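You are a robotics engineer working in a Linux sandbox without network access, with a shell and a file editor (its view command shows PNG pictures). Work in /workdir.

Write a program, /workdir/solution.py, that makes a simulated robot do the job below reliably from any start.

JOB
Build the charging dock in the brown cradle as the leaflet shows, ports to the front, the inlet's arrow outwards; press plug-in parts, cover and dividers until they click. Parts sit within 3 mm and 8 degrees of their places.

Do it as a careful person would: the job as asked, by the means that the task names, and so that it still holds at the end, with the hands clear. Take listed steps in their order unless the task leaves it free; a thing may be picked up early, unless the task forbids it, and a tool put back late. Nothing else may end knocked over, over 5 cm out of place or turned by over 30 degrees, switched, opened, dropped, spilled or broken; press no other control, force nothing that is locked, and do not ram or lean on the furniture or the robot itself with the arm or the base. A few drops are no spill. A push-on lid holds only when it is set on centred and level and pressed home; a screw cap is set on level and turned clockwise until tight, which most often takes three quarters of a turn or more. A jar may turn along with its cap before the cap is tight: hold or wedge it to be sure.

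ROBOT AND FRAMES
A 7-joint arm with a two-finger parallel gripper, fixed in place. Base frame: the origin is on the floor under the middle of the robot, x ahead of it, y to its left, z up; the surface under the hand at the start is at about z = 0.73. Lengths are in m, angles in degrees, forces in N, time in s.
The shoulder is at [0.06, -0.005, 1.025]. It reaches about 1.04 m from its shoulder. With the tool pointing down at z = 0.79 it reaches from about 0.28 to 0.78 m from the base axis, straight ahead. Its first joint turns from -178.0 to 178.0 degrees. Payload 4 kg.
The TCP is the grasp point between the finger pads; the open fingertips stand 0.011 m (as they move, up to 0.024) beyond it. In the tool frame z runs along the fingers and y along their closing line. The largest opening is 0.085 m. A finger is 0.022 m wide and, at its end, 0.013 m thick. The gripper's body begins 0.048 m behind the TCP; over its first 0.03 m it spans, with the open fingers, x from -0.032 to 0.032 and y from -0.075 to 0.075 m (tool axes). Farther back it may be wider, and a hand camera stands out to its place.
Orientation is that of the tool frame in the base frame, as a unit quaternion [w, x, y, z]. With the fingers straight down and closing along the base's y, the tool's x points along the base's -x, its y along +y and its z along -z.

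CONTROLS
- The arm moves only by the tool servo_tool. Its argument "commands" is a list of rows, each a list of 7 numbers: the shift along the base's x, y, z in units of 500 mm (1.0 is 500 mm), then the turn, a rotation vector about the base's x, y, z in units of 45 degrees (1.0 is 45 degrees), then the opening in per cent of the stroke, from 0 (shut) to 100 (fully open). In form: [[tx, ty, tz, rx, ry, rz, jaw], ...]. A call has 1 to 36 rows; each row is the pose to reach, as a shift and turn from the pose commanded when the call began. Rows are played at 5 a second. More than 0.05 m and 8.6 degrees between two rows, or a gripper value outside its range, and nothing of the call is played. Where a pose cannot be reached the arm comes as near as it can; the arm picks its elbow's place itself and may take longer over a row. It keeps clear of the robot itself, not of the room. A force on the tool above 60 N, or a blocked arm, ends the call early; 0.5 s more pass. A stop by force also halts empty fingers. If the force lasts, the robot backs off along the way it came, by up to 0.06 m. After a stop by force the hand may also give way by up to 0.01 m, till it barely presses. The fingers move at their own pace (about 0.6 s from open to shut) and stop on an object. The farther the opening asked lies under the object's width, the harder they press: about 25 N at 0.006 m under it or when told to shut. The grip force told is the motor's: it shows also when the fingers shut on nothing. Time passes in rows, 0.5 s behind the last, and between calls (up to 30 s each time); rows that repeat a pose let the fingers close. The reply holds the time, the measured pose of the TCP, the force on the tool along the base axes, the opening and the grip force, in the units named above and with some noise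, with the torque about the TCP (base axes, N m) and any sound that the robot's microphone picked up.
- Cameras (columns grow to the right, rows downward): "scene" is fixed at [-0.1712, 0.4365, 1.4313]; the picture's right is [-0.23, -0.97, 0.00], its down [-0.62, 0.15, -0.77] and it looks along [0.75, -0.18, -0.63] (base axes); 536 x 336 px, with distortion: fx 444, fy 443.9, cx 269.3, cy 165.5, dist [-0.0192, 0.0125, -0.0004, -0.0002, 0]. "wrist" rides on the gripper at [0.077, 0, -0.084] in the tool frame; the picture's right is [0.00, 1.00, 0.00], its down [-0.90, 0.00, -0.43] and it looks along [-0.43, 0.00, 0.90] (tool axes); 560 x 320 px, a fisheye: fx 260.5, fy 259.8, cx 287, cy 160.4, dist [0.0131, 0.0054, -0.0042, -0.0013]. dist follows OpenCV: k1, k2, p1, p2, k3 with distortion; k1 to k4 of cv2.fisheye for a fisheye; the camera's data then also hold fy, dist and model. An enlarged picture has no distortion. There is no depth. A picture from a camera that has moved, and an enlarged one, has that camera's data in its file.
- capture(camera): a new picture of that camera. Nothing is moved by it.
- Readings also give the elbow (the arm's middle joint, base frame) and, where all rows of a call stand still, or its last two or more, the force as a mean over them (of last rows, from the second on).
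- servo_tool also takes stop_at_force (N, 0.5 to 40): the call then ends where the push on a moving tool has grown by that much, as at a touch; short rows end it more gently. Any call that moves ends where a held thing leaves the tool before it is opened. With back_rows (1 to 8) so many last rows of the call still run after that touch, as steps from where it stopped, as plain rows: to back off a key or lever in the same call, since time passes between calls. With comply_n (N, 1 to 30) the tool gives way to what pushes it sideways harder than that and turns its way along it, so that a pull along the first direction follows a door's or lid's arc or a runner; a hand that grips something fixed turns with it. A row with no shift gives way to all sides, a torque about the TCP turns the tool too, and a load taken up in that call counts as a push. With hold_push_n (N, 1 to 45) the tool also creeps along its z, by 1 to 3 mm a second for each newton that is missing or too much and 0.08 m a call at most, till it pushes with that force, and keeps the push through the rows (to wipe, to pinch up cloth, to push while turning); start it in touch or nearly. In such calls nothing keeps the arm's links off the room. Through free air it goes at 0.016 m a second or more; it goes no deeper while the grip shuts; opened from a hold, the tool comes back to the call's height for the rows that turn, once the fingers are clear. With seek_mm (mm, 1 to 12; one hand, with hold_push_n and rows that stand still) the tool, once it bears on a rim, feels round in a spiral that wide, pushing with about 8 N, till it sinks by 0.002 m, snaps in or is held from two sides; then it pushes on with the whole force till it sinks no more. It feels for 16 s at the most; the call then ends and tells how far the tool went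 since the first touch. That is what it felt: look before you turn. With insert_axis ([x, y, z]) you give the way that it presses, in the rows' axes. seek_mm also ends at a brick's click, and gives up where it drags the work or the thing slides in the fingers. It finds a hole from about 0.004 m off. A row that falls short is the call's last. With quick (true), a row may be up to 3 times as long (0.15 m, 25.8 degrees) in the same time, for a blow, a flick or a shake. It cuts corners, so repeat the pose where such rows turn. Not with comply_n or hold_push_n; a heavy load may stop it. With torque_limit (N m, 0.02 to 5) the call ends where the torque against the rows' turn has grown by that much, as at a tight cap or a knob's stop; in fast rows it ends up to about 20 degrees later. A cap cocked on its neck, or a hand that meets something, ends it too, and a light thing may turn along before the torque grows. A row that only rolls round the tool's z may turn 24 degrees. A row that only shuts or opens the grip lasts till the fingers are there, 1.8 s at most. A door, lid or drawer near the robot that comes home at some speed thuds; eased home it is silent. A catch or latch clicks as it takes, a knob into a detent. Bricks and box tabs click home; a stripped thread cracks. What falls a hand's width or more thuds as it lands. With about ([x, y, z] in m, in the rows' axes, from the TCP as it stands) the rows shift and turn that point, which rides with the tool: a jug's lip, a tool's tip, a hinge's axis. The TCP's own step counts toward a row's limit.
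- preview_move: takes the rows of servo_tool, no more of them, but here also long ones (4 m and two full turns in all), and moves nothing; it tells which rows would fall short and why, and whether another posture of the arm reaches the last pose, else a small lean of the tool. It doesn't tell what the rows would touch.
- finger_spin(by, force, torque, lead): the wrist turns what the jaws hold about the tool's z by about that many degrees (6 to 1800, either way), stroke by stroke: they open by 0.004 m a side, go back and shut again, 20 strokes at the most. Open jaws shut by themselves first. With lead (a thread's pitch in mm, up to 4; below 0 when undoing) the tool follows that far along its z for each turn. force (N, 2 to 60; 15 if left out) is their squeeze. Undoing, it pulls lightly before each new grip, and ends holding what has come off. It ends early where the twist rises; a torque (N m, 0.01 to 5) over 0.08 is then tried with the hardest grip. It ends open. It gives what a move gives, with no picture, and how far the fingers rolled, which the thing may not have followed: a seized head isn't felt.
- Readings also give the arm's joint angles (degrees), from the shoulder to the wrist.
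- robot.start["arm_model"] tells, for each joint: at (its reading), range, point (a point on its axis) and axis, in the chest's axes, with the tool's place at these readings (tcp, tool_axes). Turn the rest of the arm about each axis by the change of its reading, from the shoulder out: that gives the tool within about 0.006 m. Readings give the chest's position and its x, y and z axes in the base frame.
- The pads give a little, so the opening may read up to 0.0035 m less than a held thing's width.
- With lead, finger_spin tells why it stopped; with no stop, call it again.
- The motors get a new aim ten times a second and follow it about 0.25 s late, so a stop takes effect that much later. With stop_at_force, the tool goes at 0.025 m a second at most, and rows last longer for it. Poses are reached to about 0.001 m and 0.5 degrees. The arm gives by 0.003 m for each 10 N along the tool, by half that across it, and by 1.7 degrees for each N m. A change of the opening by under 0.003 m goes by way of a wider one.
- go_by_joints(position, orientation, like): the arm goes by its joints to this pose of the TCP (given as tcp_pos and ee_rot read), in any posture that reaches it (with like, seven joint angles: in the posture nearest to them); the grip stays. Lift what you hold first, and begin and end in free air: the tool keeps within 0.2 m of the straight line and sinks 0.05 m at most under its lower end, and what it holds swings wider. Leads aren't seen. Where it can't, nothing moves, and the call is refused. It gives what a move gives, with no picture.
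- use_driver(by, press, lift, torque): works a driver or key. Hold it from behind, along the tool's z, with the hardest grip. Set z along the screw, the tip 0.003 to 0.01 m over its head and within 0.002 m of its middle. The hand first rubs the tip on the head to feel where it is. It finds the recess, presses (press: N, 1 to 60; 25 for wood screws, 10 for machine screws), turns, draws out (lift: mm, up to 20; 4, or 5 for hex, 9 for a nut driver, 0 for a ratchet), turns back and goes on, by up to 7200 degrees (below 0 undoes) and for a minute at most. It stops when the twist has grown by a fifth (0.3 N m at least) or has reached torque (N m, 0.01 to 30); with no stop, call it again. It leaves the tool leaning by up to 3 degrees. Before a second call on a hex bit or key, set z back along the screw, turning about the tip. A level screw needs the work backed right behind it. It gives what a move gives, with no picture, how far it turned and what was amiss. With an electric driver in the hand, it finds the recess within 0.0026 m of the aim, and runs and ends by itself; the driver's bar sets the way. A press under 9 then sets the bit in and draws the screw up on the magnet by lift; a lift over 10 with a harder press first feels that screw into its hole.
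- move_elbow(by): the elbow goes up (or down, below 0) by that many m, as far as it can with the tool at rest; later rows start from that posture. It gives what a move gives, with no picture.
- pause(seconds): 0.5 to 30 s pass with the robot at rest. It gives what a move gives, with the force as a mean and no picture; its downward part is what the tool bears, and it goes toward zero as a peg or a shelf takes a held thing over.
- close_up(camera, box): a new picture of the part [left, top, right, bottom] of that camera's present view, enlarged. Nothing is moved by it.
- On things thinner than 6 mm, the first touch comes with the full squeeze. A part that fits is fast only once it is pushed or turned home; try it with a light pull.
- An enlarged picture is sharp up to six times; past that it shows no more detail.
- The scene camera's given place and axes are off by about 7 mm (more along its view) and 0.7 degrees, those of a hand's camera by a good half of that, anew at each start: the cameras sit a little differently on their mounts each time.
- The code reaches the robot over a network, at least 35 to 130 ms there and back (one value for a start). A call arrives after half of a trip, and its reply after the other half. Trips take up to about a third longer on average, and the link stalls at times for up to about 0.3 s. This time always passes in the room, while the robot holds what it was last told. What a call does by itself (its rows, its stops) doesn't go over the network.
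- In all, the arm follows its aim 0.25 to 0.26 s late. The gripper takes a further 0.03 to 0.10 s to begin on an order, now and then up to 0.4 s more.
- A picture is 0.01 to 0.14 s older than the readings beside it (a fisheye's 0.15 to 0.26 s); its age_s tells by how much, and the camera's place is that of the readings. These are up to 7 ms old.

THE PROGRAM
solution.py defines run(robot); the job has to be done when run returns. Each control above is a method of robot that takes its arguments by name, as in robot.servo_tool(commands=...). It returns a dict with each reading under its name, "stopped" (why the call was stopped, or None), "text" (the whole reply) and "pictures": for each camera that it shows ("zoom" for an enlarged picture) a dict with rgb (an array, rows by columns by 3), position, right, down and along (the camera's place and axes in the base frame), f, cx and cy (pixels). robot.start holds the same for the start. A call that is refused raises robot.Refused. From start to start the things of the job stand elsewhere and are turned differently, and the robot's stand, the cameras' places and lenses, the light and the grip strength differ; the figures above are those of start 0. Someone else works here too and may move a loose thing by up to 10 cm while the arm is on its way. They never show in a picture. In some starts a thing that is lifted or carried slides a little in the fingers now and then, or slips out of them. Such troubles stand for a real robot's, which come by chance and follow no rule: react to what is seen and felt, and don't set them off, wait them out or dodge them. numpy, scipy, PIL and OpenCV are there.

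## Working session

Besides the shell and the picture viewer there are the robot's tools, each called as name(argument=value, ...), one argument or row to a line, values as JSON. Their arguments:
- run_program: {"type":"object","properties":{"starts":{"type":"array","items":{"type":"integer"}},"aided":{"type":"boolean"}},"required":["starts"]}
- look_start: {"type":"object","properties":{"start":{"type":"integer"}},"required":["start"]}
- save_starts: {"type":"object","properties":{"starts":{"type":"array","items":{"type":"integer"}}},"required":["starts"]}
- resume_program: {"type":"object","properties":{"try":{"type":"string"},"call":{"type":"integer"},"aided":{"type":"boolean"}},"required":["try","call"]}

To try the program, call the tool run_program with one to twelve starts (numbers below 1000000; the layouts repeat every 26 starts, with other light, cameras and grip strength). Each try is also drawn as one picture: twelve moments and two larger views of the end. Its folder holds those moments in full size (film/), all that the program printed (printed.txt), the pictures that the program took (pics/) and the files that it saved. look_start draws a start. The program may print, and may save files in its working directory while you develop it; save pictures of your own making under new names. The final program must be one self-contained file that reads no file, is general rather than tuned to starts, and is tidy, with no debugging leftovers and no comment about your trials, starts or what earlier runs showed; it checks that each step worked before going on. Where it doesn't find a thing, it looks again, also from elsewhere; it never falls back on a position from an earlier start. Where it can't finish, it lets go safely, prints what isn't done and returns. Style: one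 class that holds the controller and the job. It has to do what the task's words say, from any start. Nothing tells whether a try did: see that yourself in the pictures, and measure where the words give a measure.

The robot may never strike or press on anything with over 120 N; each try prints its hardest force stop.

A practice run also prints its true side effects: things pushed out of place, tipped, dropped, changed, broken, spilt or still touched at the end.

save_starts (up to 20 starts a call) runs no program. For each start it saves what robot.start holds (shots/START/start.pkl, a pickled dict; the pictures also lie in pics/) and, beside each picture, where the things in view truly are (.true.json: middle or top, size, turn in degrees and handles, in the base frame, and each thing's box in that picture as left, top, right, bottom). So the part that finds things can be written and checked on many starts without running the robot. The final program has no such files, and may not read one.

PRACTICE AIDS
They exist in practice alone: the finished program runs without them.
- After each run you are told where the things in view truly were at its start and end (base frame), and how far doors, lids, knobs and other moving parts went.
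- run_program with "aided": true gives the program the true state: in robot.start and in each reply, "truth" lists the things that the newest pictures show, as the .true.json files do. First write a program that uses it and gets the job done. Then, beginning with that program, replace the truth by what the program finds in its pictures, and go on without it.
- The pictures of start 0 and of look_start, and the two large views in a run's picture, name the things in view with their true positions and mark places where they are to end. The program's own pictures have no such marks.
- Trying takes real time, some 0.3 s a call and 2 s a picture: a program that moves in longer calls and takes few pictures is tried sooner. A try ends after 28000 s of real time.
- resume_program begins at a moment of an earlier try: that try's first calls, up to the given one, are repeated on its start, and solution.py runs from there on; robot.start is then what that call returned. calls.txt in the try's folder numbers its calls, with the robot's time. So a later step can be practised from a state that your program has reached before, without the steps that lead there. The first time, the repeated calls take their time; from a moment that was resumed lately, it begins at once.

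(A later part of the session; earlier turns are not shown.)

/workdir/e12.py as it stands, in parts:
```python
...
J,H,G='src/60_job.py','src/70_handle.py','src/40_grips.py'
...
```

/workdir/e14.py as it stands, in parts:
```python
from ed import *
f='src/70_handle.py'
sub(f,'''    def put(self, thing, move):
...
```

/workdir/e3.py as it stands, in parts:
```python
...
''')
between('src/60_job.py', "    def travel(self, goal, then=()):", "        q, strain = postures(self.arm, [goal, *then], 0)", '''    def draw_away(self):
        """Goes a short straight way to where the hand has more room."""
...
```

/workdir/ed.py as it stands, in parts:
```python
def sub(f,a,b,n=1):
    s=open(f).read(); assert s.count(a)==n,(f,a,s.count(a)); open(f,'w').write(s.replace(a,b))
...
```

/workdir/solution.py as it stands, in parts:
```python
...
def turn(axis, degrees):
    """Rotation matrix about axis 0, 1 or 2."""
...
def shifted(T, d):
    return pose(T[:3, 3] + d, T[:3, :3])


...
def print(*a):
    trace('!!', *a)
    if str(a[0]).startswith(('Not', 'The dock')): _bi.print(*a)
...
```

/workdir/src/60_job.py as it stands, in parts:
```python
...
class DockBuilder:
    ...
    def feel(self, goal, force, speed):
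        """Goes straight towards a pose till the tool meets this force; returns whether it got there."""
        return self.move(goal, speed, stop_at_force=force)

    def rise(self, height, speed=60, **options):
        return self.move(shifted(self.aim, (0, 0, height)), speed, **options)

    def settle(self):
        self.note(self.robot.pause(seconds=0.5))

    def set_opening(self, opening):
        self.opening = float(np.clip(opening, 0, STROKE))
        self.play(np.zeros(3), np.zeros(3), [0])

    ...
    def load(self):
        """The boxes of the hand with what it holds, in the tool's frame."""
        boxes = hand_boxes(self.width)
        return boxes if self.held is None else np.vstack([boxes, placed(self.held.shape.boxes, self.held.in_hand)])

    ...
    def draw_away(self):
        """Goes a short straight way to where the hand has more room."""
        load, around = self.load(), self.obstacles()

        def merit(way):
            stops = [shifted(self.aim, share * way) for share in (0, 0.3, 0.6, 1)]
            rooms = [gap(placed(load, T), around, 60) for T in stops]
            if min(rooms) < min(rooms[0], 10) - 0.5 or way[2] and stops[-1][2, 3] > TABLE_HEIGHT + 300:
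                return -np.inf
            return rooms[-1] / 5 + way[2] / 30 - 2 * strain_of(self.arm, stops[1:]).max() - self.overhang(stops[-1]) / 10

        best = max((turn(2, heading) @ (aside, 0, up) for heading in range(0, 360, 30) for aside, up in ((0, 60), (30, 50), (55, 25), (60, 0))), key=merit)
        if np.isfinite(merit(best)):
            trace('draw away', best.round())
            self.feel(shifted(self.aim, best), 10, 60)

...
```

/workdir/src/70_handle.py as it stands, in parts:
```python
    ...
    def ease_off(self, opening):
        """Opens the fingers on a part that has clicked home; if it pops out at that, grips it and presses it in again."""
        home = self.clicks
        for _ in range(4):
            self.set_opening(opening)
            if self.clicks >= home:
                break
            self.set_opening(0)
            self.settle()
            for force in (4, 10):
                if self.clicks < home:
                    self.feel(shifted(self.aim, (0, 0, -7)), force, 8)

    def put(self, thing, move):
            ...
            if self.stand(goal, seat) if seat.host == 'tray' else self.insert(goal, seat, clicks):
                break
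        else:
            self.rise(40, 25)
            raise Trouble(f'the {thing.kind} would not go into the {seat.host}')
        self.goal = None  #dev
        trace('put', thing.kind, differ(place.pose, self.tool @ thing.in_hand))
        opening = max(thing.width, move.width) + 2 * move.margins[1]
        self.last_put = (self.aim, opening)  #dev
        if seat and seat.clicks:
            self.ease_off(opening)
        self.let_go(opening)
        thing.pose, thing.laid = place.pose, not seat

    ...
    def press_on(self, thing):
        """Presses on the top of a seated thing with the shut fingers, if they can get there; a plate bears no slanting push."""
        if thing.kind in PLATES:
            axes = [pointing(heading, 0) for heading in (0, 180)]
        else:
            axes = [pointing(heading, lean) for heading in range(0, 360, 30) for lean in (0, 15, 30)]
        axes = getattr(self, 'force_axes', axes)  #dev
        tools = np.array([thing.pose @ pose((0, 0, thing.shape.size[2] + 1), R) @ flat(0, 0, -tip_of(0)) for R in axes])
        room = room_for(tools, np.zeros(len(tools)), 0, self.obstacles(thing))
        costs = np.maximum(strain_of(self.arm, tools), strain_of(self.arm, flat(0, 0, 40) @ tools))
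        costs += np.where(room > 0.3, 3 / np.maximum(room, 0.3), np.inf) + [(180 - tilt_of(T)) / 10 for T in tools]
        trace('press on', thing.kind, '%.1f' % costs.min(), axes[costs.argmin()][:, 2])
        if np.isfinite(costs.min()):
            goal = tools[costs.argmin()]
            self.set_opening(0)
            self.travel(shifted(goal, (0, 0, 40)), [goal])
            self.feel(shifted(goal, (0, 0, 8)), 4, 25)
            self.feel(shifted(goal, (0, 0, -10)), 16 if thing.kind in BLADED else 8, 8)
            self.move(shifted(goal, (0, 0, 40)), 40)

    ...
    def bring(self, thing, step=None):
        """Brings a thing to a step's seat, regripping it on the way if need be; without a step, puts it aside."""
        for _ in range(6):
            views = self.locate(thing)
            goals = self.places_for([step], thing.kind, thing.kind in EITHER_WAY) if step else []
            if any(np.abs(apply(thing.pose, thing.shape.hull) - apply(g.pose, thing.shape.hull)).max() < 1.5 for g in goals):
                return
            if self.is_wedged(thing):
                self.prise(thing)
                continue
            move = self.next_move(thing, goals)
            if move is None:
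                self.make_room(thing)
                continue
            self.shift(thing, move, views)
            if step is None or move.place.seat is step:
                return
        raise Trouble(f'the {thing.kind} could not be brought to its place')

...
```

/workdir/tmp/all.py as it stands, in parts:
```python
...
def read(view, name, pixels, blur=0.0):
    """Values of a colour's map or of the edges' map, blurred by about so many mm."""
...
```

```bash
cd /workdir; cat > e15.py <<'E'
from ed import *
f='src/70_handle.py'
sub(f,'''        for _ in range(4):
            self.set_opening(opening)
            if self.clicks >= home:
                break
            self.set_opening(0)
            self.settle()
            for force in (4, 10):
                if self.clicks < home:
                    self.feel(shifted(self.aim, (0, 0, -7)), force, 8)
''','''        for _ in range(6):
            self.set_opening(opening)
            if self.clicks >= home:
                break
            self.set_opening(0)
            self.settle()
            if self.clicks < home:
                self.rise(1.5, 10)
            for force in (4, 10):
                if self.clicks < home:
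                    self.feel(shifted(self.aim, (0, 0, -8)), force, 8)
''')
sub(f,'''        self.last_put = (self.aim, opening)  #dev
''','')
sub(f,'''        axes = getattr(self, 'force_axes', axes)  #dev
''','')
f='src/60_job.py'
sub(f,'''        best = max((turn(2, heading) @ (aside, 0, up) for heading in range(0, 360, 30) for aside, up in ((0, 60), (30, 50), (55, 25), (60, 0))), key=merit)
''','''        ways = [(0, 0, 60), (30, 0, 50), (55, 0, 25), (60, 0, 0)]
        best = max((turn(2, heading) @ way for heading in range(0, 360, 30) for way in ways), key=merit)
''')
E
python3 e15.py && python3 strip.py && python3 undefined.py; wc -l solution.py; awk '{ if (length($0)>m) m=length($0) } END {print m}' solution.py; diff tmp/tidy_v9.py solution.py; grep -n -i -E "trace|#dev|truth|pickle|open\(" solution.py; cp solution.py tmp/tidy_v10.py; rm -rf tmp/src_v10; cp -r src tmp/src_v10; python3 -c "
for s in (1500,1603,1707,1811,1915,2019,2123,2227,2331,2435,2539,2643): print(s,s%26,end=' | ')"
```

```text
2192 lines; longest 160
undefined set()
unused {'__init__', '_', 'run'}
self? set()
2191 solution.py
160
1382a1383,1398
>     def draw_away(self):
>         """Goes a short straight way to where the hand has more room."""
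>         load, around = self.load(), self.obstacles()
> 
>         def merit(way):
>             stops = [shifted(self.aim, share * way) for share in (0, 0.3, 0.6, 1)]
>             rooms = [gap(placed(load, T), around, 60) for T in stops]
>             if min(rooms) < min(rooms[0], 10) - 0.5 or way[2] and stops[-1][2, 3] > TABLE_HEIGHT + 300:
>                 return -np.inf
>             return rooms[-1] / 5 + way[2] / 30 - 2 * strain_of(self.arm, stops[1:]).max() - self.overhang(stops[-1]) / 10
> 
>         ways = [(0, 0, 60), (30, 0, 50), (55, 0, 25), (60, 0, 0)]
>         best = max((turn(2, heading) @ way for heading in range(0, 360, 30) for way in ways), key=merit)
>         if np.isfinite(merit(best)):
>             self.feel(shifted(self.aim, best), 10, 60)
> 
1390,1393c1406,1408
<         for attempt in range(self.held is None, 3):
<             higher = shifted(self.aim, (0, 0, 60))
<             if attempt == 2 and choices and higher[2, 3] < TABLE_HEIGHT + 300 and np.isfinite(strain_of(self.arm, higher)):
<                 self.feel(higher, 10, 60)
---
>         for attempt in range(self.held is None, 4):
>             if attempt > 1 and choices:
>                 self.draw_away()
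1761c1776,1777
<         if score < 0.45 or np.linalg.norm(apply(T, shape.middle) - apply(thing.pose, shape.middle)) > 2:
---
>         faint = score < 0.45 and support(shape, T, [view], screens) < 0.7
>         if faint or np.linalg.norm(apply(T, shape.middle) - apply(thing.pose, shape.middle)) > 2:
1896a1913,1927
>     def ease_off(self, opening):
>         """Opens the fingers on a part that has clicked home; if it pops out at that, grips it and presses it in again."""
>         home = self.clicks
>         for _ in range(6):
>             self.set_opening(opening)
>             if self.clicks >= home:
>                 break
>             self.set_opening(0)
>             self.settle()
>             if self.clicks < home:
>                 self.rise(1.5, 10)
>             for force in (4, 10):
>                 if self.clicks < home:
>                     self.feel(shifted(self.aim, (0, 0, -8)), force, 8)
> 
1927c1958,1961
<         self.let_go(max(thing.width, move.width) + 2 * move.margins[1])
---
>         opening = max(thing.width, move.width) + 2 * move.margins[1]
>         if seat and seat.clicks:
>             self.ease_off(opening)
>         self.let_go(opening)
1948,1950c1982,1987
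<         """Presses on the top of a seated thing with the shut fingers, if they can get there."""
<         options = np.array(list(itertools.product(range(0, 360, 30), (0, 15, 30))))
<         tools = np.array([thing.pose @ pose((0, 0, thing.shape.size[2] + 1), pointing(*o)) @ flat(0, 0, -tip_of(0)) for o in options])
---
>         """Presses on the top of a seated thing with the shut fingers, if they can get there; a plate bears no slanting push."""
>         if thing.kind in PLATES:
>             axes = [pointing(heading, 0) for heading in (0, 180)]
>         else:
>             axes = [pointing(heading, lean) for heading in range(0, 360, 30) for lean in (0, 15, 30)]
>         tools = np.array([thing.pose @ pose((0, 0, thing.shape.size[2] + 1), R) @ flat(0, 0, -tip_of(0)) for R in axes])
1952,1953c1989,1990
<         costs = np.maximum(strain_of(self.arm, tools), strain_of(self.arm, flat(0, 0, 40) @ tools)) + options[:, 1] / 10
<         costs += np.where(room > 0.3, 3 / np.maximum(room, 0.3), np.inf) + 5 * np.abs(np.sin(np.radians(options[:, 0]))) * (thing.kind in PLATES)
---
>         costs = np.maximum(strain_of(self.arm, tools), strain_of(self.arm, flat(0, 0, 40) @ tools))
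>         costs += np.where(room > 0.3, 3 / np.maximum(room, 0.3), np.inf) + [(180 - tilt_of(T)) / 10 for T in tools]
1500 18 | 1603 17 | 1707 17 | 1811 17 | 1915 17 | 2019 17 | 2123 17 | 2227 17 | 2331 17 | 2435 17 | 2539 17 | 2643 17 | 
```

run_program(
  starts=[1500,1603,1711,1817,1922,2027,2106,2213,2319,2427,2534,2641],
)

```text
start 1500: the program ran to its end; ended at 1586 s after 889 calls; force stops 0; side effects: none; picture: runs/039_start1500/film.png
truly, at the start (base frame, m): dock case middle [0.151, 0.631, 0.738], turned 4.0 degrees; main board middle [0.682, 0.521, 0.739], turned -104.0 degrees; mains inlet middle [0.051, 0.564, 0.743], turned 163.0 degrees; insulating wall middle [0.171, 0.541, 0.751], turned -1.0 degrees; small fan middle [0.269, 0.637, 0.745], turned -170.0 degrees; fuse carrier middle [0.376, 0.428, 0.742], turned -83.0 degrees; heat sink middle [0.356, 0.638, 0.751], turned 95.0 degrees; heat sink middle [0.238, 0.413, 0.743], turned 121.0 degrees; blue port module middle [0.447, 0.422, 0.737], turned 9.0 degrees; orange port module middle [0.626, 0.65, 0.743], turned 167.0 degrees; blue port module middle [0.066, 0.485, 0.737], turned 98.0 degrees; blue port module middle [0.188, 0.416, 0.737], turned -55.0 degrees; orange port module middle [0.39, 0.624, 0.751], turned -161.0 degrees; dock cover middle [0.546, 0.497, 0.748], turned 115.0 degrees; teal divider middle [0.265, 0.538, 0.765], turned -1.0 degrees; teal divider middle [0.312, 0.537, 0.765], turned -1.0 degrees
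truly, at the end (base frame, m): dock case middle [0.39, 0.635, 0.746], turned 0.0 degrees; dock cover middle [0.39, 0.635, 0.767], turned 0.0 degrees; teal divider middle [0.324, 0.635, 0.807], turned 0.0 degrees; teal divider middle [0.412, 0.635, 0.807], turned 0.0 degrees; teal divider middle [0.456, 0.635, 0.807], turned 0.0 degrees; teal divider middle [0.368, 0.635, 0.807], turned 0.0 degrees; dock leaflet middle [0.39, 0.794, 0.863], turned 0.0 degrees; beige kit tray middle [0.264, 0.514, 0.737], turned -1.0 degrees; wide usb plug middle [0.751, 0.612, 0.735], turned 0.0 degrees; orange charger middle [0.772, 0.701, 0.74], turned 0.0 degrees
Trouble: the orange has moved
The dock is built.

start 1603: the program ran to its end; ended at 1256 s after 745 calls; force stops 0; side effects: none; picture: runs/039_start1603/film.png
truly, at the start (base frame, m): dock case middle [0.692, 0.245, 0.738], turned -84.0 degrees; main board middle [0.698, -0.195, 0.739], turned -102.0 degrees; mains inlet middle [0.81, 0.289, 0.743], turned 23.0 degrees; insulating wall middle [0.588, 0.204, 0.751], turned -89.0 degrees; small fan middle [0.612, -0.119, 0.745], turned -122.0 degrees; fuse carrier middle [0.492, 0.332, 0.742], turned -47.0 degrees; heat sink middle [0.482, 0.143, 0.743], turned 111.0 degrees; heat sink middle [0.587, 0.328, 0.743], turned 106.0 degrees; blue port module middle [0.467, 0.252, 0.738], turned -103.0 degrees; orange port module middle [0.467, 0.011, 0.743], turned 148.0 degrees; blue port module middle [0.484, -0.145, 0.737], turned 167.0 degrees; blue port module middle [0.542, 0.324, 0.737], turned 103.0 degrees; orange port module middle [0.631, -0.163, 0.743], turned 173.0 degrees; dock cover middle [0.538, -0.19, 0.748], turned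 -91.0 degrees; teal divider middle [0.59, 0.11, 0.765], turned -89.0 degrees; teal divider middle [0.591, 0.063, 0.765], turned -89.0 degrees
truly, at the end (base frame, m): dock case middle [0.685, 0.01, 0.746], turned -90.0 degrees; dock cover middle [0.685, 0.01, 0.767], turned -90.0 degrees; teal divider middle [0.685, 0.076, 0.807], turned -90.0 degrees; teal divider middle [0.685, -0.012, 0.807], turned -90.0 degrees; teal divider middle [0.685, 0.032, 0.807], turned -90.0 degrees; teal divider middle [0.686, -0.056, 0.807], turned -89.0 degrees; dock leaflet middle [0.846, -0.007, 0.863], turned -90.0 degrees; beige kit tray middle [0.565, 0.11, 0.737], turned -89.0 degrees; wide usb plug middle [0.661, -0.351, 0.735], turned -90.0 degrees; orange charger middle [0.751, -0.372, 0.74], turned -90.0 degrees
Trouble: the case has moved
The dock is built.

start 1711: the program ran to its end; ended at 1511 s after 852 calls; force stops 0; side effects: none; picture: runs/039_start1711/film.png
truly, at the start (base frame, m): dock case middle [0.11, 0.686, 0.738], turned 107.0 degrees; main board middle [0.588, 0.652, 0.739], turned -177.0 degrees; mains inlet middle [0.217, 0.604, 0.743], turned 97.0 degrees; insulating wall middle [0.186, 0.534, 0.751], turned 0.0 degrees; small fan middle [0.227, 0.654, 0.745], turned 9.0 degrees; fuse carrier middle [0.381, 0.63, 0.75], turned 12.0 degrees; heat sink middle [0.274, 0.443, 0.743], turned -106.0 degrees; heat sink middle [0.316, 0.422, 0.743], turned 116.0 degrees; blue port module middle [0.453, 0.636, 0.746], turned 153.0 degrees; orange port module middle [0.176, 0.427, 0.743], turned 27.0 degrees; blue port module middle [0.314, 0.625, 0.746], turned -90.0 degrees; blue port module middle [0.4, 0.438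, 0.738], turned -140.0 degrees; orange port module middle [0.457, 0.437, 0.743], turned 77.0 degrees; dock cover middle [0.58, 0.519, 0.748], turned 36.0 degrees; teal divider middle [0.28, 0.534, 0.765], turned 0.0 degrees; teal divider middle [0.327, 0.534, 0.765], turned 0.0 degrees
truly, at the end (base frame, m): dock case middle [0.39, 0.635, 0.746], turned 0.0 degrees; dock cover middle [0.39, 0.635, 0.767], turned 0.0 degrees; teal divider middle [0.368, 0.635, 0.807], turned 0.0 degrees; teal divider middle [0.456, 0.635, 0.807], turned 0.0 degrees; teal divider middle [0.324, 0.635, 0.807], turned 0.0 degrees; teal divider middle [0.412, 0.635, 0.807], turned 0.0 degrees; dock leaflet middle [0.39, 0.794, 0.863], turned 0.0 degrees; beige kit tray middle [0.28, 0.51, 0.737], turned 0.0 degrees; wide usb plug middle [0.751, 0.612, 0.735], turned 0.0 degrees; orange charger middle [0.772, 0.701, 0.74], turned 0.0 degrees
Trouble: the fingers met something at the blue
Trouble: the fingers met something at the blue
The dock is built.

start 1817: the program ran to its end; ended at 1395 s after 768 calls; force stops 0; side effects: none; picture: runs/039_start1817/film.png
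truly, at the start (base frame, m): dock case middle [0.239, 0.73, 0.738], turned -43.0 degrees; main board middle [0.54, 0.376, 0.739], turned 66.0 degrees; mains inlet middle [0.158, 0.668, 0.753], turned -45.0 degrees; insulating wall middle [0.191, 0.635, 0.751], turned -45.0 degrees; small fan middle [0.395, 0.602, 0.753], turned -152.0 degrees; fuse carrier middle [0.23, 0.607, 0.751], turned 23.0 degrees; heat sink middle [0.134, 0.754, 0.743], turned 73.0 degrees; heat sink middle [0.118, 0.544, 0.743], turned -111.0 degrees; blue port module middle [0.352, 0.538, 0.743], turned 106.0 degrees; orange port module middle [0.067, 0.658, 0.743], turned 42.0 degrees; blue port module middle [0.237, 0.411, 0.738], turned -107.0 degrees; blue port module middle [0.097, 0.703, 0.738], turned 131.0 degrees; orange port module middle [0.177, 0.509, 0.743], turned 141.0 degrees; dock cover middle [0.417, 0.31, 0.748], turned 144.0 degrees; teal divider middle [0.257, 0.569, 0.765], turned -45.0 degrees; teal divider middle [0.291, 0.535, 0.765], turned -45.0 degrees
truly, at the end (base frame, m): dock case middle [0.406, 0.562, 0.746], turned -45.0 degrees; mains inlet middle [0.349, 0.619, 0.755], turned -45.0 degrees; dock cover middle [0.406, 0.562, 0.767], turned -45.0 degrees; teal divider middle [0.452, 0.515, 0.807], turned -46.0 degrees; teal divider middle [0.391, 0.578, 0.807], turned -45.0 degrees; teal divider middle [0.36, 0.609, 0.807], turned -45.0 degrees; teal divider middle [0.421, 0.547, 0.807], turned -45.0 degrees; dock leaflet middle [0.519, 0.674, 0.863], turned -45.0 degrees; beige kit tray middle [0.241, 0.552, 0.737], turned -45.0 degrees; wide usb plug middle [0.645, 0.29, 0.735], turned -45.0 degrees
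The dock is built.

start 1922: the program ran to its end; ended at 1845 s after 994 calls; force stops 0; side effects: none; picture: runs/039_start1922/film.png
truly, at the start (base frame, m): dock case middle [0.381, 0.588, 0.738], turned -43.0 degrees; main board middle [0.711, 0.26, 0.739], turned -38.0 degrees; mains inlet middle [0.52, 0.459, 0.751], turned -68.0 degrees; insulating wall middle [0.332, 0.493, 0.751], turned -45.0 degrees; small fan middle [0.198, 0.561, 0.745], turned -40.0 degrees; fuse carrier middle [0.417, 0.486, 0.735], turned 144.0 degrees; heat sink middle [0.209, 0.469, 0.743], turned 25.0 degrees; heat sink middle [0.467, 0.529, 0.746], turned 136.0 degrees; blue port module middle [0.246, 0.609, 0.738], turned -91.0 degrees; orange port module middle [0.543, 0.142, 0.743], turned 174.0 degrees; blue port module middle [0.613, 0.281, 0.738], turned 34.0 degrees; blue port module middle [0.48, 0.406, 0.738], turned -139.0 degrees; orange port module middle [0.64, 0.241, 0.743], turned 148.0 degrees; dock cover middle [0.605, 0.175, 0.748], turned -49.0 degrees; teal divider middle [0.399, 0.427, 0.765], turned -45.0 degrees; teal divider middle [0.432, 0.394, 0.765], turned -45.0 degrees
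truly, at the end (base frame, m): dock case middle [0.548, 0.42, 0.746], turned -45.0 degrees; dock cover middle [0.548, 0.42, 0.767], turned -45.0 degrees; teal divider middle [0.595, 0.373, 0.807], turned -45.0 degrees; teal divider middle [0.564, 0.405, 0.807], turned -45.0 degrees; teal divider middle [0.533, 0.436, 0.807], turned -45.0 degrees; teal divider middle [0.502, 0.467, 0.807], turned -45.0 degrees; dock leaflet middle [0.665, 0.528, 0.863], turned -46.0 degrees; beige kit tray middle [0.382, 0.41, 0.737], turned -45.0 degrees; wide usb plug middle [0.787, 0.149, 0.735], turned -45.0 degrees; orange charger middle [0.865, 0.197, 0.74], turned -45.0 degrees; white lead middle [0.746, 0.077, 0.733]
Trouble: the board has moved
Trouble: the arm was stopped on its way: the held thing left the tool; the commanded pose is now the measured one
The blue has slipped out.
The blue is not where it was; looking round.
Trouble: the fingers did not close well on the blue
The dock is built.

start 2027: the program ran to its end; ended at 1371 s after 773 calls; force stops 0; side effects: none; picture: runs/039_start2027/film.png
truly, at the start (base frame, m): dock case middle [0.516, 0.38, 0.738], turned -48.0 degrees; main board middle [0.933, 0.051, 0.739], turned 38.0 degrees; mains inlet middle [0.319, 0.302, 0.743], turned 58.0 degrees; insulating wall middle [0.474, 0.281, 0.751], turned -45.0 degrees; small fan middle [0.662, 0.24, 0.753], turned 100.0 degrees; fuse carrier middle [0.386, 0.336, 0.742], turned -131.0 degrees; heat sink middle [0.426, 0.172, 0.743], turned 107.0 degrees; heat sink middle [0.524, 0.062, 0.737], turned -63.0 degrees; blue port module middle [0.553, 0.448, 0.737], turned 158.0 degrees; orange port module middle [0.374, 0.208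, 0.743], turned -75.0 degrees; blue port module middle [0.678, -0.084, 0.737], turned -53.0 degrees; blue port module middle [0.759, -0.028, 0.737], turned -159.0 degrees; orange port module middle [0.499, 0.109, 0.743], turned -67.0 degrees; dock cover middle [0.751, 0.054, 0.748], turned -133.0 degrees; teal divider middle [0.54, 0.215, 0.765], turned -45.0 degrees; teal divider middle [0.574, 0.182, 0.765], turned -45.0 degrees
truly, at the end (base frame, m): dock case middle [0.689, 0.207, 0.746], turned -45.0 degrees; dock cover middle [0.689, 0.207, 0.767], turned -45.0 degrees; teal divider middle [0.705, 0.192, 0.807], turned -45.0 degrees; teal divider middle [0.736, 0.161, 0.807], turned -45.0 degrees; teal divider middle [0.643, 0.254, 0.807], turned -45.0 degrees; teal divider middle [0.674, 0.223, 0.807], turned -45.0 degrees; dock leaflet middle [0.792, 0.333, 0.863], turned -45.0 degrees; beige kit tray middle [0.523, 0.198, 0.737], turned -45.0 degrees; wide usb plug middle [0.928, -0.063, 0.735], turned -45.0 degrees; orange charger middle [1.006, -0.015, 0.74], turned -45.0 degrees; white lead middle [0.887, -0.135, 0.733]
The dock is built.

start 2106: the program ran to its end; ended at 1271 s after 742 calls; force stops 0; side effects: none; picture: runs/039_start2106/film.png
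truly, at the start (base frame, m): dock case middle [0.449, 0.518, 0.738], turned -45.0 degrees; main board middle [0.808, 0.141, 0.739], turned -104.0 degrees; mains inlet middle [0.342, 0.529, 0.743], turned -143.0 degrees; insulating wall middle [0.403, 0.423, 0.751], turned -45.0 degrees; small fan middle [0.619, 0.368, 0.753], turned -80.0 degrees; fuse carrier middle [0.508, 0.631, 0.742], turned -118.0 degrees; heat sink middle [0.646, 0.218, 0.743], turned -82.0 degrees; heat sink middle [0.455, 0.208, 0.743], turned -66.0 degrees; blue port module middle [0.51, 0.189, 0.742], turned 91.0 degrees; orange port module middle [0.341, 0.323, 0.743], turned -94.0 degrees; blue port module middle [0.57, 0.14, 0.738], turned 34.0 degrees; blue port module middle [0.714, 0.232, 0.737], turned 140.0 degrees; orange port module middle [0.724, 0.182, 0.743], turned -11.0 degrees; dock cover middle [0.685, 0.075, 0.748], turned 133.0 degrees; teal divider middle [0.47, 0.356, 0.765], turned -45.0 degrees; teal divider middle [0.503, 0.323, 0.765], turned -45.0 degrees
truly, at the end (base frame, m): dock case middle [0.619, 0.35, 0.746], turned -45.0 degrees; dock cover middle [0.619, 0.35, 0.767], turned -45.0 degrees; teal divider middle [0.572, 0.397, 0.807], turned -45.0 degrees; teal divider middle [0.635, 0.335, 0.807], turned -44.0 degrees; teal divider middle [0.603, 0.366, 0.807], turned -44.0 degrees; teal divider middle [0.666, 0.304, 0.807], turned -45.0 degrees; dock leaflet middle [0.731, 0.462, 0.863], turned -45.0 degrees; beige kit tray middle [0.454, 0.338, 0.737], turned -45.0 degrees; wide usb plug middle [0.857, 0.078, 0.735], turned -45.0 degrees; orange charger middle [0.936, 0.126, 0.74], turned -45.0 degrees; white lead middle [0.816, 0.007, 0.733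]
The dock is built.

start 2213: the program ran to its end; ended at 1451 s after 823 calls; force stops 0; side effects: none; picture: runs/039_start2213/film.png
truly, at the start (base frame, m): dock case middle [0.438, 0.464, 0.738], turned -42.0 degrees; main board middle [0.782, 0.071, 0.739], turned -84.0 degrees; mains inlet middle [0.307, 0.433, 0.743], turned 124.0 degrees; insulating wall middle [0.403, 0.352, 0.751], turned -45.0 degrees; small fan middle [0.572, 0.563, 0.745], turned 121.0 degrees; fuse carrier middle [0.586, 0.334, 0.75], turned -68.0 degrees; heat sink middle [0.397, 0.192, 0.743], turned 63.0 degrees; heat sink middle [0.252, 0.346, 0.743], turned 92.0 degrees; blue port module middle [0.475, 0.135, 0.737], turned 96.0 degrees; orange port module middle [0.347, 0.253, 0.743], turned 125.0 degrees; blue port module middle [0.352, 0.467, 0.738], turned 112.0 degrees; blue port module middle [0.416, 0.397, 0.738], turned 43.0 degrees; orange port module middle [0.554, 0.095, 0.739], turned 17.0 degrees; dock cover middle [0.675, -0.004, 0.748], turned 142.0 degrees; teal divider middle [0.47, 0.286, 0.765], turned -45.0 degrees; teal divider middle [0.503, 0.252, 0.765], turned -45.0 degrees
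truly, at the end (base frame, m): dock case middle [0.619, 0.28, 0.746], turned -45.0 degrees; dock cover middle [0.619, 0.28, 0.767], turned -45.0 degrees; teal divider middle [0.572, 0.326, 0.807], turned -45.0 degrees; teal divider middle [0.603, 0.295, 0.807], turned -45.0 degrees; teal divider middle [0.665, 0.233, 0.807], turned -45.0 degrees; teal divider middle [0.634, 0.264, 0.807], turned -45.0 degrees; dock leaflet middle [0.742, 0.384, 0.863], turned -44.0 degrees; beige kit tray middle [0.452, 0.268, 0.737], turned -45.0 degrees; wide usb plug middle [0.857, 0.007, 0.735], turned -45.0 degrees; orange charger middle [0.936, 0.056, 0.74], turned -45.0 degrees; white lead middle [0.816, -0.064, 0.733]
Trouble: the arm was stopped on its way: the held thing left the tool; the commanded pose is now the measured one
The fan has slipped out.
The dock is built.

start 2319: the program ran to its end; ended at 1399 s after 766 calls; force stops 0; side effects: none; picture: runs/039_start2319/film.png
truly, at the start (base frame, m): dock case middle [0.31, 0.588, 0.738], turned -43.0 degrees; main board middle [0.609, 0.209, 0.739], turned -54.0 degrees; mains inlet middle [0.291, 0.531, 0.743], turned -135.0 degrees; insulating wall middle [0.262, 0.494, 0.751], turned -45.0 degrees; small fan middle [0.507, 0.248, 0.745], turned 111.0 degrees; fuse carrier middle [0.163, 0.426, 0.742], turned -69.0 degrees; heat sink middle [0.207, 0.383, 0.743], turned -131.0 degrees; heat sink middle [0.338, 0.641, 0.743], turned 35.0 degrees; blue port module middle [0.409, 0.464, 0.746], turned -177.0 degrees; orange port module middle [0.249, 0.355, 0.743], turned 20.0 degrees; blue port module middle [0.309, 0.301, 0.738], turned 98.0 degrees; blue port module middle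 [0.361, 0.261, 0.738], turned 78.0 degrees; orange port module middle [0.622, 0.317, 0.743], turned 125.0 degrees; dock cover middle [0.474, 0.163, 0.748], turned 130.0 degrees; teal divider middle [0.328, 0.427, 0.765], turned -45.0 degrees; teal divider middle [0.361, 0.394, 0.765], turned -45.0 degrees
truly, at the end (base frame, m): dock case middle [0.477, 0.421, 0.746], turned -45.0 degrees; dock cover middle [0.477, 0.421, 0.767], turned -45.0 degrees; teal divider middle [0.524, 0.374, 0.807], turned -45.0 degrees; teal divider middle [0.43, 0.468, 0.807], turned -45.0 degrees; teal divider middle [0.492, 0.406, 0.807], turned -45.0 degrees; teal divider middle [0.461, 0.437, 0.807], turned -45.0 degrees; dock leaflet middle [0.59, 0.533, 0.863], turned -45.0 degrees; beige kit tray middle [0.311, 0.41, 0.737], turned -45.0 degrees; wide usb plug middle [0.716, 0.149, 0.735], turned -45.0 degrees; orange charger middle [0.794, 0.197, 0.74], turned -45.0 degrees; white lead middle [0.675, 0.077, 0.733]
The dock is built.

start 2427: the program ran to its end; ended at 1354 s after 793 calls; force stops 0; side effects: none; picture: runs/039_start2427/film.png
truly, at the start (base frame, m): dock case middle [0.448, 0.518, 0.738], turned -46.0 degrees; main board middle [0.815, 0.108, 0.739], turned -136.0 degrees; mains inlet middle [0.382, 0.442, 0.753], turned -45.0 degrees; insulating wall middle [0.416, 0.409, 0.751], turned -45.0 degrees; small fan middle [0.6, 0.355, 0.753], turned 9.0 degrees; fuse carrier middle [0.49, 0.563, 0.742], turned -87.0 degrees; heat sink middle [0.421, 0.247, 0.743], turned -16.0 degrees; heat sink middle [0.34, 0.507, 0.743], turned -58.0 degrees; blue port module middle [0.689, 0.213, 0.737], turned -87.0 degrees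; orange port module middle [0.64, 0.329, 0.751], turned -142.0 degrees; blue port module middle [0.669, 0.295, 0.745], turned -77.0 degrees; blue port module middle [0.259, 0.451, 0.737], turned -81.0 degrees; orange port module middle [0.756, 0.191, 0.743], turned -167.0 degrees; dock cover middle [0.684, 0.067, 0.748], turned -53.0 degrees; teal divider middle [0.483, 0.343, 0.765], turned -45.0 degrees; teal divider middle [0.517, 0.311, 0.765], turned -45.0 degrees
truly, at the end (base frame, m): dock case middle [0.618, 0.35, 0.746], turned -45.0 degrees; dock cover middle [0.618, 0.35, 0.767], turned -45.0 degrees; teal divider middle [0.603, 0.365, 0.807], turned -45.0 degrees; teal divider middle [0.571, 0.396, 0.807], turned -45.0 degrees; teal divider middle [0.665, 0.303, 0.807], turned -45.0 degrees; teal divider middle [0.634, 0.334, 0.807], turned -45.0 degrees; dock leaflet middle [0.731, 0.462, 0.863], turned -45.0 degrees; beige kit tray middle [0.467, 0.326, 0.737], turned -45.0 degrees; wide usb plug middle [0.857, 0.078, 0.735], turned -45.0 degrees; orange charger middle [0.936, 0.127, 0.74], turned -45.0 degrees; white lead middle [0.816, 0.007, 0.733]
The dock is built.

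start 2534: the program ran to its end; ended at 1544 s after 818 calls; force stops 0; side effects: none; picture: runs/039_start2534/film.png
truly, at the start (base frame, m): dock case middle [0.522, 0.376, 0.738], turned -43.0 degrees; main board middle [0.838, -0.019, 0.739], turned -46.0 degrees; mains inlet middle [0.603, 0.215, 0.743], turned -134.0 degrees; insulating wall middle [0.474, 0.281, 0.751], turned -45.0 degrees; small fan middle [0.501, 0.322, 0.745], turned 41.0 degrees; fuse carrier middle [0.703, 0.172, 0.75], turned -74.0 degrees; heat sink middle [0.355, 0.265, 0.743], turned 10.0 degrees; heat sink middle [0.56, 0.417, 0.743], turned -21.0 degrees; blue port module middle [0.492, 0.105, 0.737], turned -75.0 degrees; orange port module middle [0.628, 0.189, 0.739], turned -45.0 degrees; blue port module middle [0.595, 0.007, 0.737], turned -5.0 degrees; blue port module middle [0.433, 0.184, 0.737], turned -36.0 degrees; orange port module middle [0.689, 0.081, 0.743], turned -154.0 degrees; dock cover middle [0.717, -0.041, 0.748], turned -42.0 degrees; teal divider middle [0.54, 0.215, 0.765], turned -45.0 degrees; teal divider middle [0.574, 0.182, 0.765], turned -45.0 degrees
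truly, at the end (base frame, m): dock case middle [0.69, 0.208, 0.746], turned -45.0 degrees; dock cover middle [0.69, 0.208, 0.767], turned -45.0 degrees; teal divider middle [0.674, 0.224, 0.807], turned -45.0 degrees; teal divider middle [0.736, 0.162, 0.807], turned -45.0 degrees; teal divider middle [0.705, 0.193, 0.807], turned -45.0 degrees; teal divider middle [0.643, 0.255, 0.807], turned -45.0 degrees; dock leaflet middle [0.802, 0.321, 0.863], turned -45.0 degrees; beige kit tray middle [0.523, 0.198, 0.737], turned -45.0 degrees; wide usb plug middle [0.928, -0.063, 0.735], turned -45.0 degrees; orange charger middle [1.006, -0.015, 0.74], turned -45.0 degrees; white lead middle [0.887, -0.135, 0.733]
Trouble: the fingers did not close well on the sink
The dock is built.

start 2641: the program ran to its end; ended at 1418 s after 800 calls; force stops 0; side effects: none; picture: runs/039_start2641/film.png
truly, at the start (base frame, m): dock case middle [0.521, 0.394, 0.738], turned -43.0 degrees; main board middle [0.817, 0.038, 0.739], turned 139.0 degrees; mains inlet middle [0.364, 0.306, 0.743], turned 86.0 degrees; insulating wall middle [0.491, 0.275, 0.751], turned -45.0 degrees; small fan middle [0.641, 0.271, 0.753], turned -83.0 degrees; fuse carrier middle [0.403, 0.219, 0.742], turned 130.0 degrees; heat sink middle [0.603, 0.004, 0.743], turned 84.0 degrees; heat sink middle [0.708, 0.196, 0.751], turned -56.0 degrees; blue port module middle [0.698, -0.07, 0.737], turned -106.0 degrees; orange port module middle [0.485, 0.118, 0.743], turned -4.0 degrees; blue port module middle [0.57, 0.058, 0.737], turned 64.0 degrees; blue port module middle [0.38, 0.371, 0.737], turned -161.0 degrees; orange port module middle [0.66, 0.028,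 0.743], turned 103.0 degrees; dock cover middle [0.778, -0.052, 0.748], turned -46.0 degrees; teal divider middle [0.557, 0.209, 0.765], turned -45.0 degrees; teal divider middle [0.59, 0.176, 0.765], turned -45.0 degrees
truly, at the end (base frame, m): dock case middle [0.69, 0.208, 0.746], turned -45.0 degrees; dock cover middle [0.69, 0.208, 0.767], turned -45.0 degrees; teal divider middle [0.674, 0.224, 0.807], turned -45.0 degrees; teal divider middle [0.736, 0.161, 0.807], turned -45.0 degrees; teal divider middle [0.643, 0.255, 0.807], turned -45.0 degrees; teal divider middle [0.705, 0.192, 0.807], turned -45.0 degrees; dock leaflet middle [0.818, 0.307, 0.863], turned -44.0 degrees; beige kit tray middle [0.54, 0.192, 0.737], turned -45.0 degrees; wide usb plug middle [0.928, -0.063, 0.735], turned -45.0 degrees; orange charger middle [1.006, -0.015, 0.74], turned -45.0 degrees; white lead middle [0.887, -0.135, 0.733]
Trouble: the fingers met something at the case
The dock is built.
```

```bash
cd /workdir; cmp solution.py tmp/tidy_v10.py && cmp solution.py runs/039_start1500/solution.py && echo same; ls runs/039_start1500 runs/039_start1500/film; ls runs/039_start1500/pics | wc -l; ls runs/039_start1500/pics | tail -6; head -c 1200 runs/039_start1500/calls.txt; echo; tail -32 runs/039_start1500/calls.txt | cut -c1-200; cat t81.py; cat t82.py; cat runs/039_start1500/pics/$(ls runs/039_start1500/pics | grep json | tail -1) | head -c 900
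```

```text
same
runs/039_start1500:
calls.txt
film
film.png
pics
printed.txt
solution.py

runs/039_start1500/film:
00_0s.png
01_35s.png
02_122s.png
03_175s.png
04_254s.png
05_361s.png
06_559s.png
07_768s.png
08_949s.png
09_1108s.png
10_1365s.png
11_1586s.png
284
926_zoom.json
926_zoom.png
937_zoom.json
937_zoom.png
946_zoom.json
946_zoom.png
1 0.1 s close_up
2 2.7 s go_by_joints
3 3.7 s pause
4 3.8 s close_up
5 6.4 s go_by_joints
6 7.5 s pause
7 7.5 s close_up
8 11.1 s go_by_joints
9 12.1 s pause
10 12.2 s close_up
11 14.3 s go_by_joints
12 15.3 s pause
13 15.4 s close_up
14 17.6 s go_by_joints
15 18.7 s pause
16 18.7 s close_up
17 24.1 s go_by_joints
18 25.2 s pause
19 25.3 s close_up
20 29.6 s go_by_joints
21 33.8 s go_by_joints
22 34.8 s pause
23 34.9 s close_up
24 38.7 s go_by_joints
25 42.4 s go_by_joints
26 43.4 s pause
27 43.5 s close_up
28 46.2 s go_by_joints
29 47.3 s pause
30 47.3 s close_up
31 49.6 s go_by_joints
32 50.7 s pause
33 50.9 s close_up
34 53.7 s go_by_joints
35 54.7 s pause
36 54.8 s close_up
37 56.5 s go_by_joints
38 57.6 s pause
39 57.7 s close_up
40 63.1 s go_by_joints
41 64.2 s pause
42 64.2 s close_up
43 95.3 s pause
44 97.5 s go_by_joints
45 98.6 s pause
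46 98.6 s close_up
47 102.4 s go_by_joints
48 103.5 s pause
49 103.5 s close_up
50 107.8 s servo_tool
51 115.1 s go_by_joints
52 121.7 s go_by_joints
53 122.8 s pause
54 122.8 s close_up
55 124.1 s servo_tool
56 126.3 s servo_tool
57 127.4 s servo_tool
58 128.5 s pause
59 130.0 s servo_tool
60 131.4 s servo_tool
61 133.5 s go_by_joints
62 1
856 1545.8 s pause
857 1545.9 s close_up
858 1549.3 s go_by_joints
859 1550.3 s pause
860 1550.4 s close_up
861 1553.2 s servo_tool
862 1555.3 s go_by_joints
863 1557.3 s go_by_joints
864 1558.3 s pause
865 1558.4 s close_up
866 1559.6 s servo_tool
867 1562.0 s servo_tool
868 1562.9 s servo_tool
869 1564.0 s pause
870 1565.5 s servo_tool
871 1566.9 s servo_tool
872 1568.8 s go_by_joints
873 1570.3 s go_by_joints
874 1571.9 s go_by_joints
875 1572.9 s pause
876 1573.0 s close_up
877 1574.0 s servo_tool
878 1575.8 s servo_tool
879 1578.3 s servo_tool
880 1579.3 s servo_tool
881 1580.0 s servo_tool
882 1581.6 s servo_tool
883 1582.8 s servo_tool
884 1583.8 s pause
885 1583.8 s close_up
886 1585.0 s pause
887 1586.4 s go_by_joints
# the view while the cover is held over the case / the last view before the cover step
from lib import *
import re
ims=[]
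for run in sys.argv[1:]:
    tr=open(f'runs/{run}/trace.txt').read()
    part=tr[:tr.index('=== step 13')]
    n=int(re.findall(r'after orange.* view (\d+)',part)[-1])
    d=load_log(run); v=d.views[n]
    ims.append(cv2.resize(draw(v,[],run.split('start')[1]),(512,512)))
mont(ims,'tmp/a.png',4,0.8)
# the view while the cover is held over the case / the last view before the cover step
from lib import *
import re
ims=[]
for run in sys.argv[1:]:
    tr=open(f'runs/{run}/trace.txt').read()
    part=tr[:tr.index('=== step 13')]
    n=int(re.findall(r'after inlet.* view (\d+)',part)[-1])
    d=load_log(run); v=d.views[n]
    ims.append(cv2.resize(draw(v,[],run.split('start')[1]),(512,512)))
mont(ims,'tmp/a.png',4,0.8)
{"position": [0.4566, 0.6703, 0.9848], "right": [1.0, -0.002, -0.005], "down": [-0.001, -0.9826, 0.1854], "along": [-0.0053, -0.1854, -0.9826], "f": 832.9, "cx": 265.5, "cy": 281.2, "age_s": 0.197}
```

```bash
cd /workdir; cat > t88.py <<'E'
import glob,json,cv2,numpy as np
C={1500:(.39,.635),1603:(.685,.01),1711:(.39,.635),1817:(.406,.562),1922:(.548,.42),2027:(.689,.207),2106:(.619,.35),2213:(.619,.28),2319:(.477,.421),2427:(.618,.35),2534:(.69,.208),2641:(.69,.208)}
def sheet(ims,cols,f):
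    while len(ims)%cols: ims.append(ims[0]*0)
    cv2.imwrite(f,np.vstack([np.hstack(ims[i:i+cols]) for i in range(0,len(ims),cols)]))
def lab(im,t):
    cv2.putText(im,t,(4,16),0,.55,(0,0,0),3); cv2.putText(im,t,(4,16),0,.55,(0,255,255),1); return im
ends=[]
for s,c in C.items():
    im=cv2.imread(f'runs/039_start{s}/film.png')
    ends.append(lab(im[600:1000,0:640].copy(),str(s)))
    near=[]
    for j in sorted(glob.glob(f'runs/039_start{s}/pics/*_zoom.json'),key=lambda p:int(p.split('/')[-1].split('_')[0])):
        d=json.load(open(j)); p=np.array(d['position']); a=np.array(d['along'])
        P=cv2.imread(j[:-4]+'png'); h,w=P.shape[:2]
        r=a+np.array(d['right'])*(w/2-d['cx'])/d['f']+np.array(d['down'])*(h/2-d['cy'])/d['f']
        q=p+r*(0.755-p[2])/r[2]
        if np.hypot(*(q[:2]-c))<0.115 and p[2]<1.2: near.append(int(j.split('/')[-1].split('_')[0]))
    print(s,near)
sheet(ends[:6],3,'tmp/end_a.png'); sheet(ends[6:],3,'tmp/end_b.png')
E
python3 t88.py
```

```text
1500 [4, 48, 57, 61, 68, 89, 93, 98, 102, 106, 110, 114, 117, 122, 161, 170, 194, 203, 232, 240, 266, 274, 297, 306, 334, 343, 367, 377, 404, 416, 476, 488, 544, 554, 605, 617, 676, 688, 773, 785, 809, 818, 840, 849, 853, 856, 861, 871, 880, 905, 914, 918, 921, 926, 937, 946]
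1603 [5, 44, 94, 103, 126, 135, 157, 168, 171, 193, 202, 227, 236, 240, 264, 274, 297, 307, 329, 341, 398, 408, 430, 441, 497, 507, 595, 605, 629, 639, 661, 670, 692, 701, 706, 709, 713, 723, 732, 737, 741, 746, 756, 765, 769, 772, 776, 787, 796]
1711 [5, 47, 57, 60, 67, 90, 93, 101, 132, 136, 141, 156, 190, 198, 252, 260, 284, 293, 314, 322, 344, 353, 376, 386, 411, 420, 443, 456, 482, 492, 516, 526, 552, 565, 697, 709, 735, 747, 772, 781, 785, 788, 793, 803, 812, 836, 845, 849, 852, 857, 867, 877, 900, 909]
1817 [4, 43, 51, 92, 96, 100, 105, 141, 150, 175, 184, 207, 215, 237, 245, 268, 277, 301, 311, 337, 347, 371, 381, 386, 390, 395, 407, 417, 442, 452, 537, 547, 606, 616, 641, 654, 677, 687, 691, 694, 698, 708, 722, 727, 746, 755, 760, 763, 768, 779, 788, 810, 819]
1922 [5, 45, 53, 57, 62, 103, 112, 155, 163, 187, 195, 218, 227, 278, 287, 309, 319, 342, 351, 410, 422, 426, 430, 436, 508, 511, 517, 521, 524, 528, 562, 618, 631, 657, 668, 742, 752, 835, 846, 869, 879, 903, 912, 916, 919, 923, 933, 941, 948, 957, 961, 964, 968, 978, 987, 996, 1012, 1021, 1044, 1053]
2027 [5, 45, 53, 57, 62, 102, 112, 141, 150, 175, 183, 207, 215, 238, 247, 272, 281, 335, 344, 367, 377, 458, 468, 491, 502, 560, 570, 625, 635, 658, 668, 690, 699, 703, 706, 710, 720, 730, 734, 737, 741, 751, 760, 784, 793, 798, 818, 827]
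2106 [4, 46, 56, 60, 65, 105, 114, 138, 147, 171, 180, 204, 213, 236, 246, 272, 281, 303, 313, 362, 373, 401, 411, 434, 445, 522, 532, 589, 599, 621, 632, 656, 667, 688, 698, 702, 705, 709, 719, 728, 734, 753, 762, 767, 770, 776, 786, 795]
2213 [4, 46, 54, 58, 65, 106, 115, 139, 148, 204, 239, 247, 270, 279, 301, 311, 334, 344, 367, 376, 398, 409, 460, 471, 495, 505, 557, 567, 643, 653, 708, 718, 743, 752, 773, 783, 787, 804, 813, 817, 820, 825, 835, 844, 849, 852, 857, 868, 878]
2319 [4, 44, 53, 57, 63, 104, 113, 136, 145, 168, 177, 200, 209, 232, 240, 265, 275, 299, 309, 333, 344, 428, 438, 462, 472, 555, 566, 618, 628, 652, 662, 685, 694, 715, 724, 729, 732, 736, 746, 755, 760, 763, 768, 779, 788, 811, 821]
2427 [4, 44, 53, 57, 62, 86, 91, 98, 117, 121, 128, 166, 175, 198, 207, 235, 244, 265, 274, 295, 303, 327, 336, 361, 370, 395, 406, 465, 475, 498, 508, 560, 570, 625, 632, 642, 665, 677, 702, 711, 715, 718, 733, 742, 766, 773, 782, 786, 789, 804, 814, 819, 822, 827, 837, 846]
2534 [4, 47, 55, 93, 98, 101, 108, 147, 156, 178, 187, 210, 218, 240, 248, 253, 257, 261, 268, 274, 285, 294, 336, 345, 369, 378, 402, 413, 467, 477, 482, 486, 492, 534, 544, 599, 609, 662, 672, 695, 707, 730, 739, 743, 746, 751, 761, 770, 795, 804, 808, 811, 816, 827, 836, 860, 869]
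2641 [5, 45, 54, 58, 63, 86, 90, 95, 162, 170, 197, 206, 232, 241, 264, 272, 295, 303, 326, 335, 359, 369, 393, 403, 483, 494, 518, 528, 579, 589, 646, 658, 681, 691, 714, 723, 727, 730, 734, 745, 754, 777, 786, 791, 794, 799, 809, 821, 826, 829, 834, 846, 855]
```

View /workdir/runs/039_start1711/film.png

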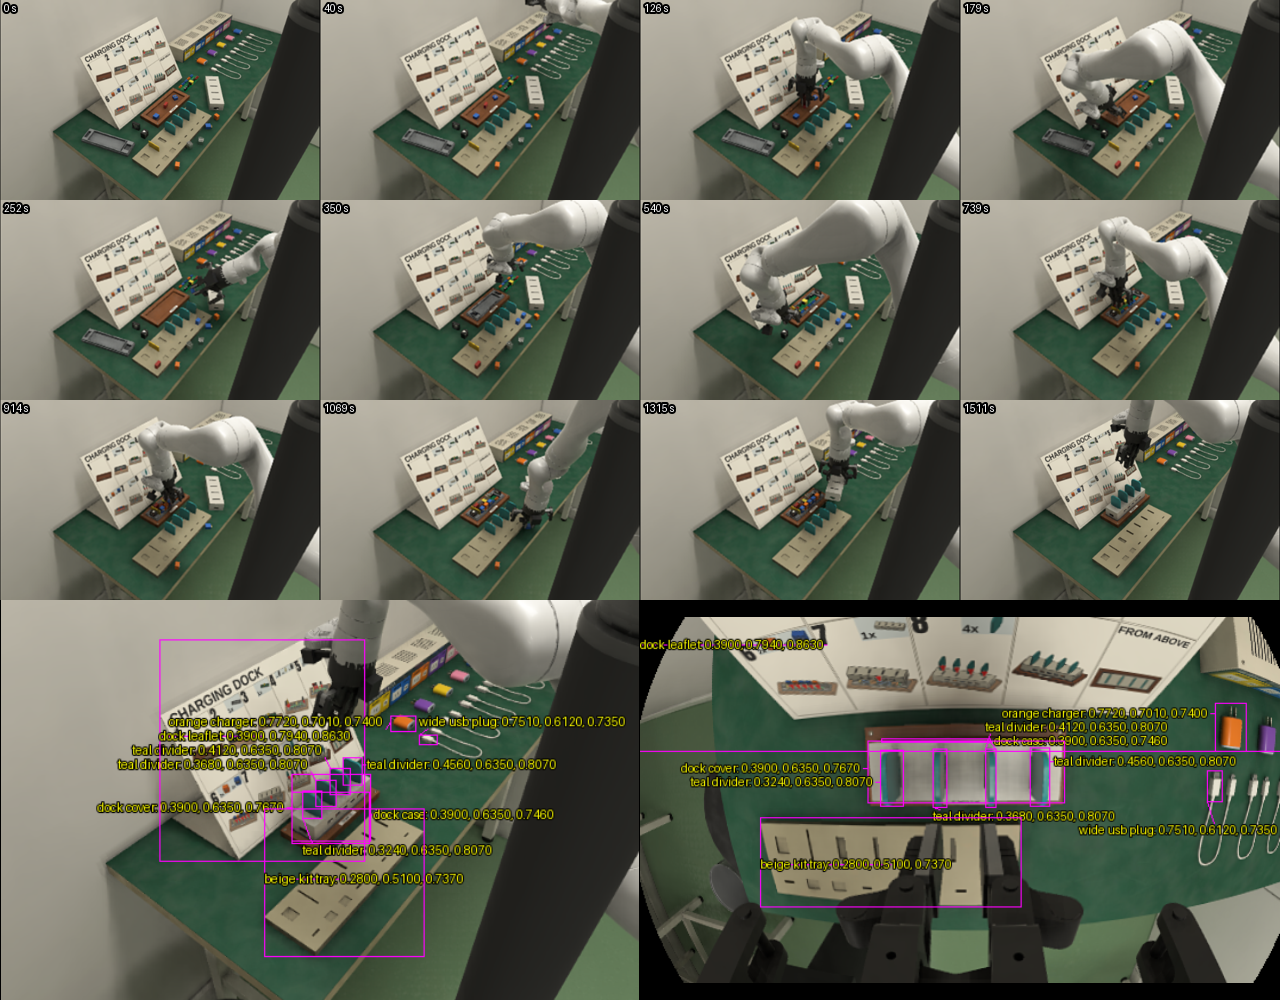

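```bash
cd /workdir; cat > t89.py <<'E'
import glob,json,cv2,numpy as np
exec(open('t88.py').read().split('ends=[]')[0])
YAW={1500:0,1603:-90,1711:0}
def ortho(P,d,c,yaw,z,half=(.115,.05),k=2800):
    a=np.radians(yaw); ex=np.array([np.cos(a),np.sin(a),0]); ey=np.array([-np.sin(a),np.cos(a),0])
    X,Y=np.meshgrid(np.arange(-half[0],half[0],1/k),np.arange(half[1],-half[1],-1/k))
    W=np.array([*c,z])+X[...,None]*ex+Y[...,None]*ey-d['position']
    Z=W@np.array(d['along'])
    return cv2.remap(P,(d['cx']+d['f']*(W@np.array(d['right']))/Z).astype('f4'),(d['cy']+d['f']*(W@np.array(d['down']))/Z).astype('f4'),cv2.INTER_LINEAR)
pre=[];inl=[]
for s,c in C.items():
    yaw=YAW.get(s,-45); a=np.radians(yaw); ex=np.array([np.cos(a),np.sin(a)]); ey=np.array([-np.sin(a),np.cos(a)])
    rows=[]
    for j in sorted(glob.glob(f'runs/039_start{s}/pics/*_zoom.json'),key=lambda p:int(p.split('/')[-1].split('_')[0])):
        d=json.load(open(j)); p=np.array(d['position']); al=np.array(d['along'])
        P=cv2.imread(j[:-4]+'png'); h,w=P.shape[:2]
        r=al+np.array(d['right'])*(w/2-d['cx'])/d['f']+np.array(d['down'])*(h/2-d['cy'])/d['f']
        q=(p+r*(0.755-p[2])/r[2])[:2]-c
        if abs(q@ex)<0.1 and abs(q@ey)<.04 and p[2]<1.2:
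            O=ortho(P,d,c,yaw,0.762); H=cv2.cvtColor(O,cv2.COLOR_BGR2HSV)[130:230]
            blue=((H[...,0]>100)&(H[...,0]<125)&(H[...,1]>130)&(H[...,2]>70)).sum()
            rows.append((int(j.split('/')[-1].split('_')[0]),q@ex,q@ey,blue,P,O))
    last=[r for r in rows if r[3]>1200][-1]
    pre.append(lab(cv2.resize(last[4],(400,400)),'%d #%d'%(s,last[0])))
    i=[r for r in rows if abs(r[1]+.0795)<.006 and abs(r[2])<.006 and r[0]<last[0] and r[0]>100]
    print(s,last[0],[r[0] for r in i])
    inl.append(lab(i[-1][5][40:240,0:260].copy() if i else np.zeros((200,260,3),'u1'),'%d'%s))
sheet(pre,4,'tmp/a.png'); sheet([cv2.resize(x,None,fx=1.4,fy=1.4) for x in inl],4,'tmp/b.png')
E
python3 t89.py
```

```text
1500 785 [306]
1603 639 [236, 240]
1711 747 [353]
1817 654 [277]
1922 879 [287]
2027 668 [247]
2106 632 [246]
2213 718 [311]
2319 662 [240]
2427 677 [303]
2534 707 [294]
2641 691 [303]
```

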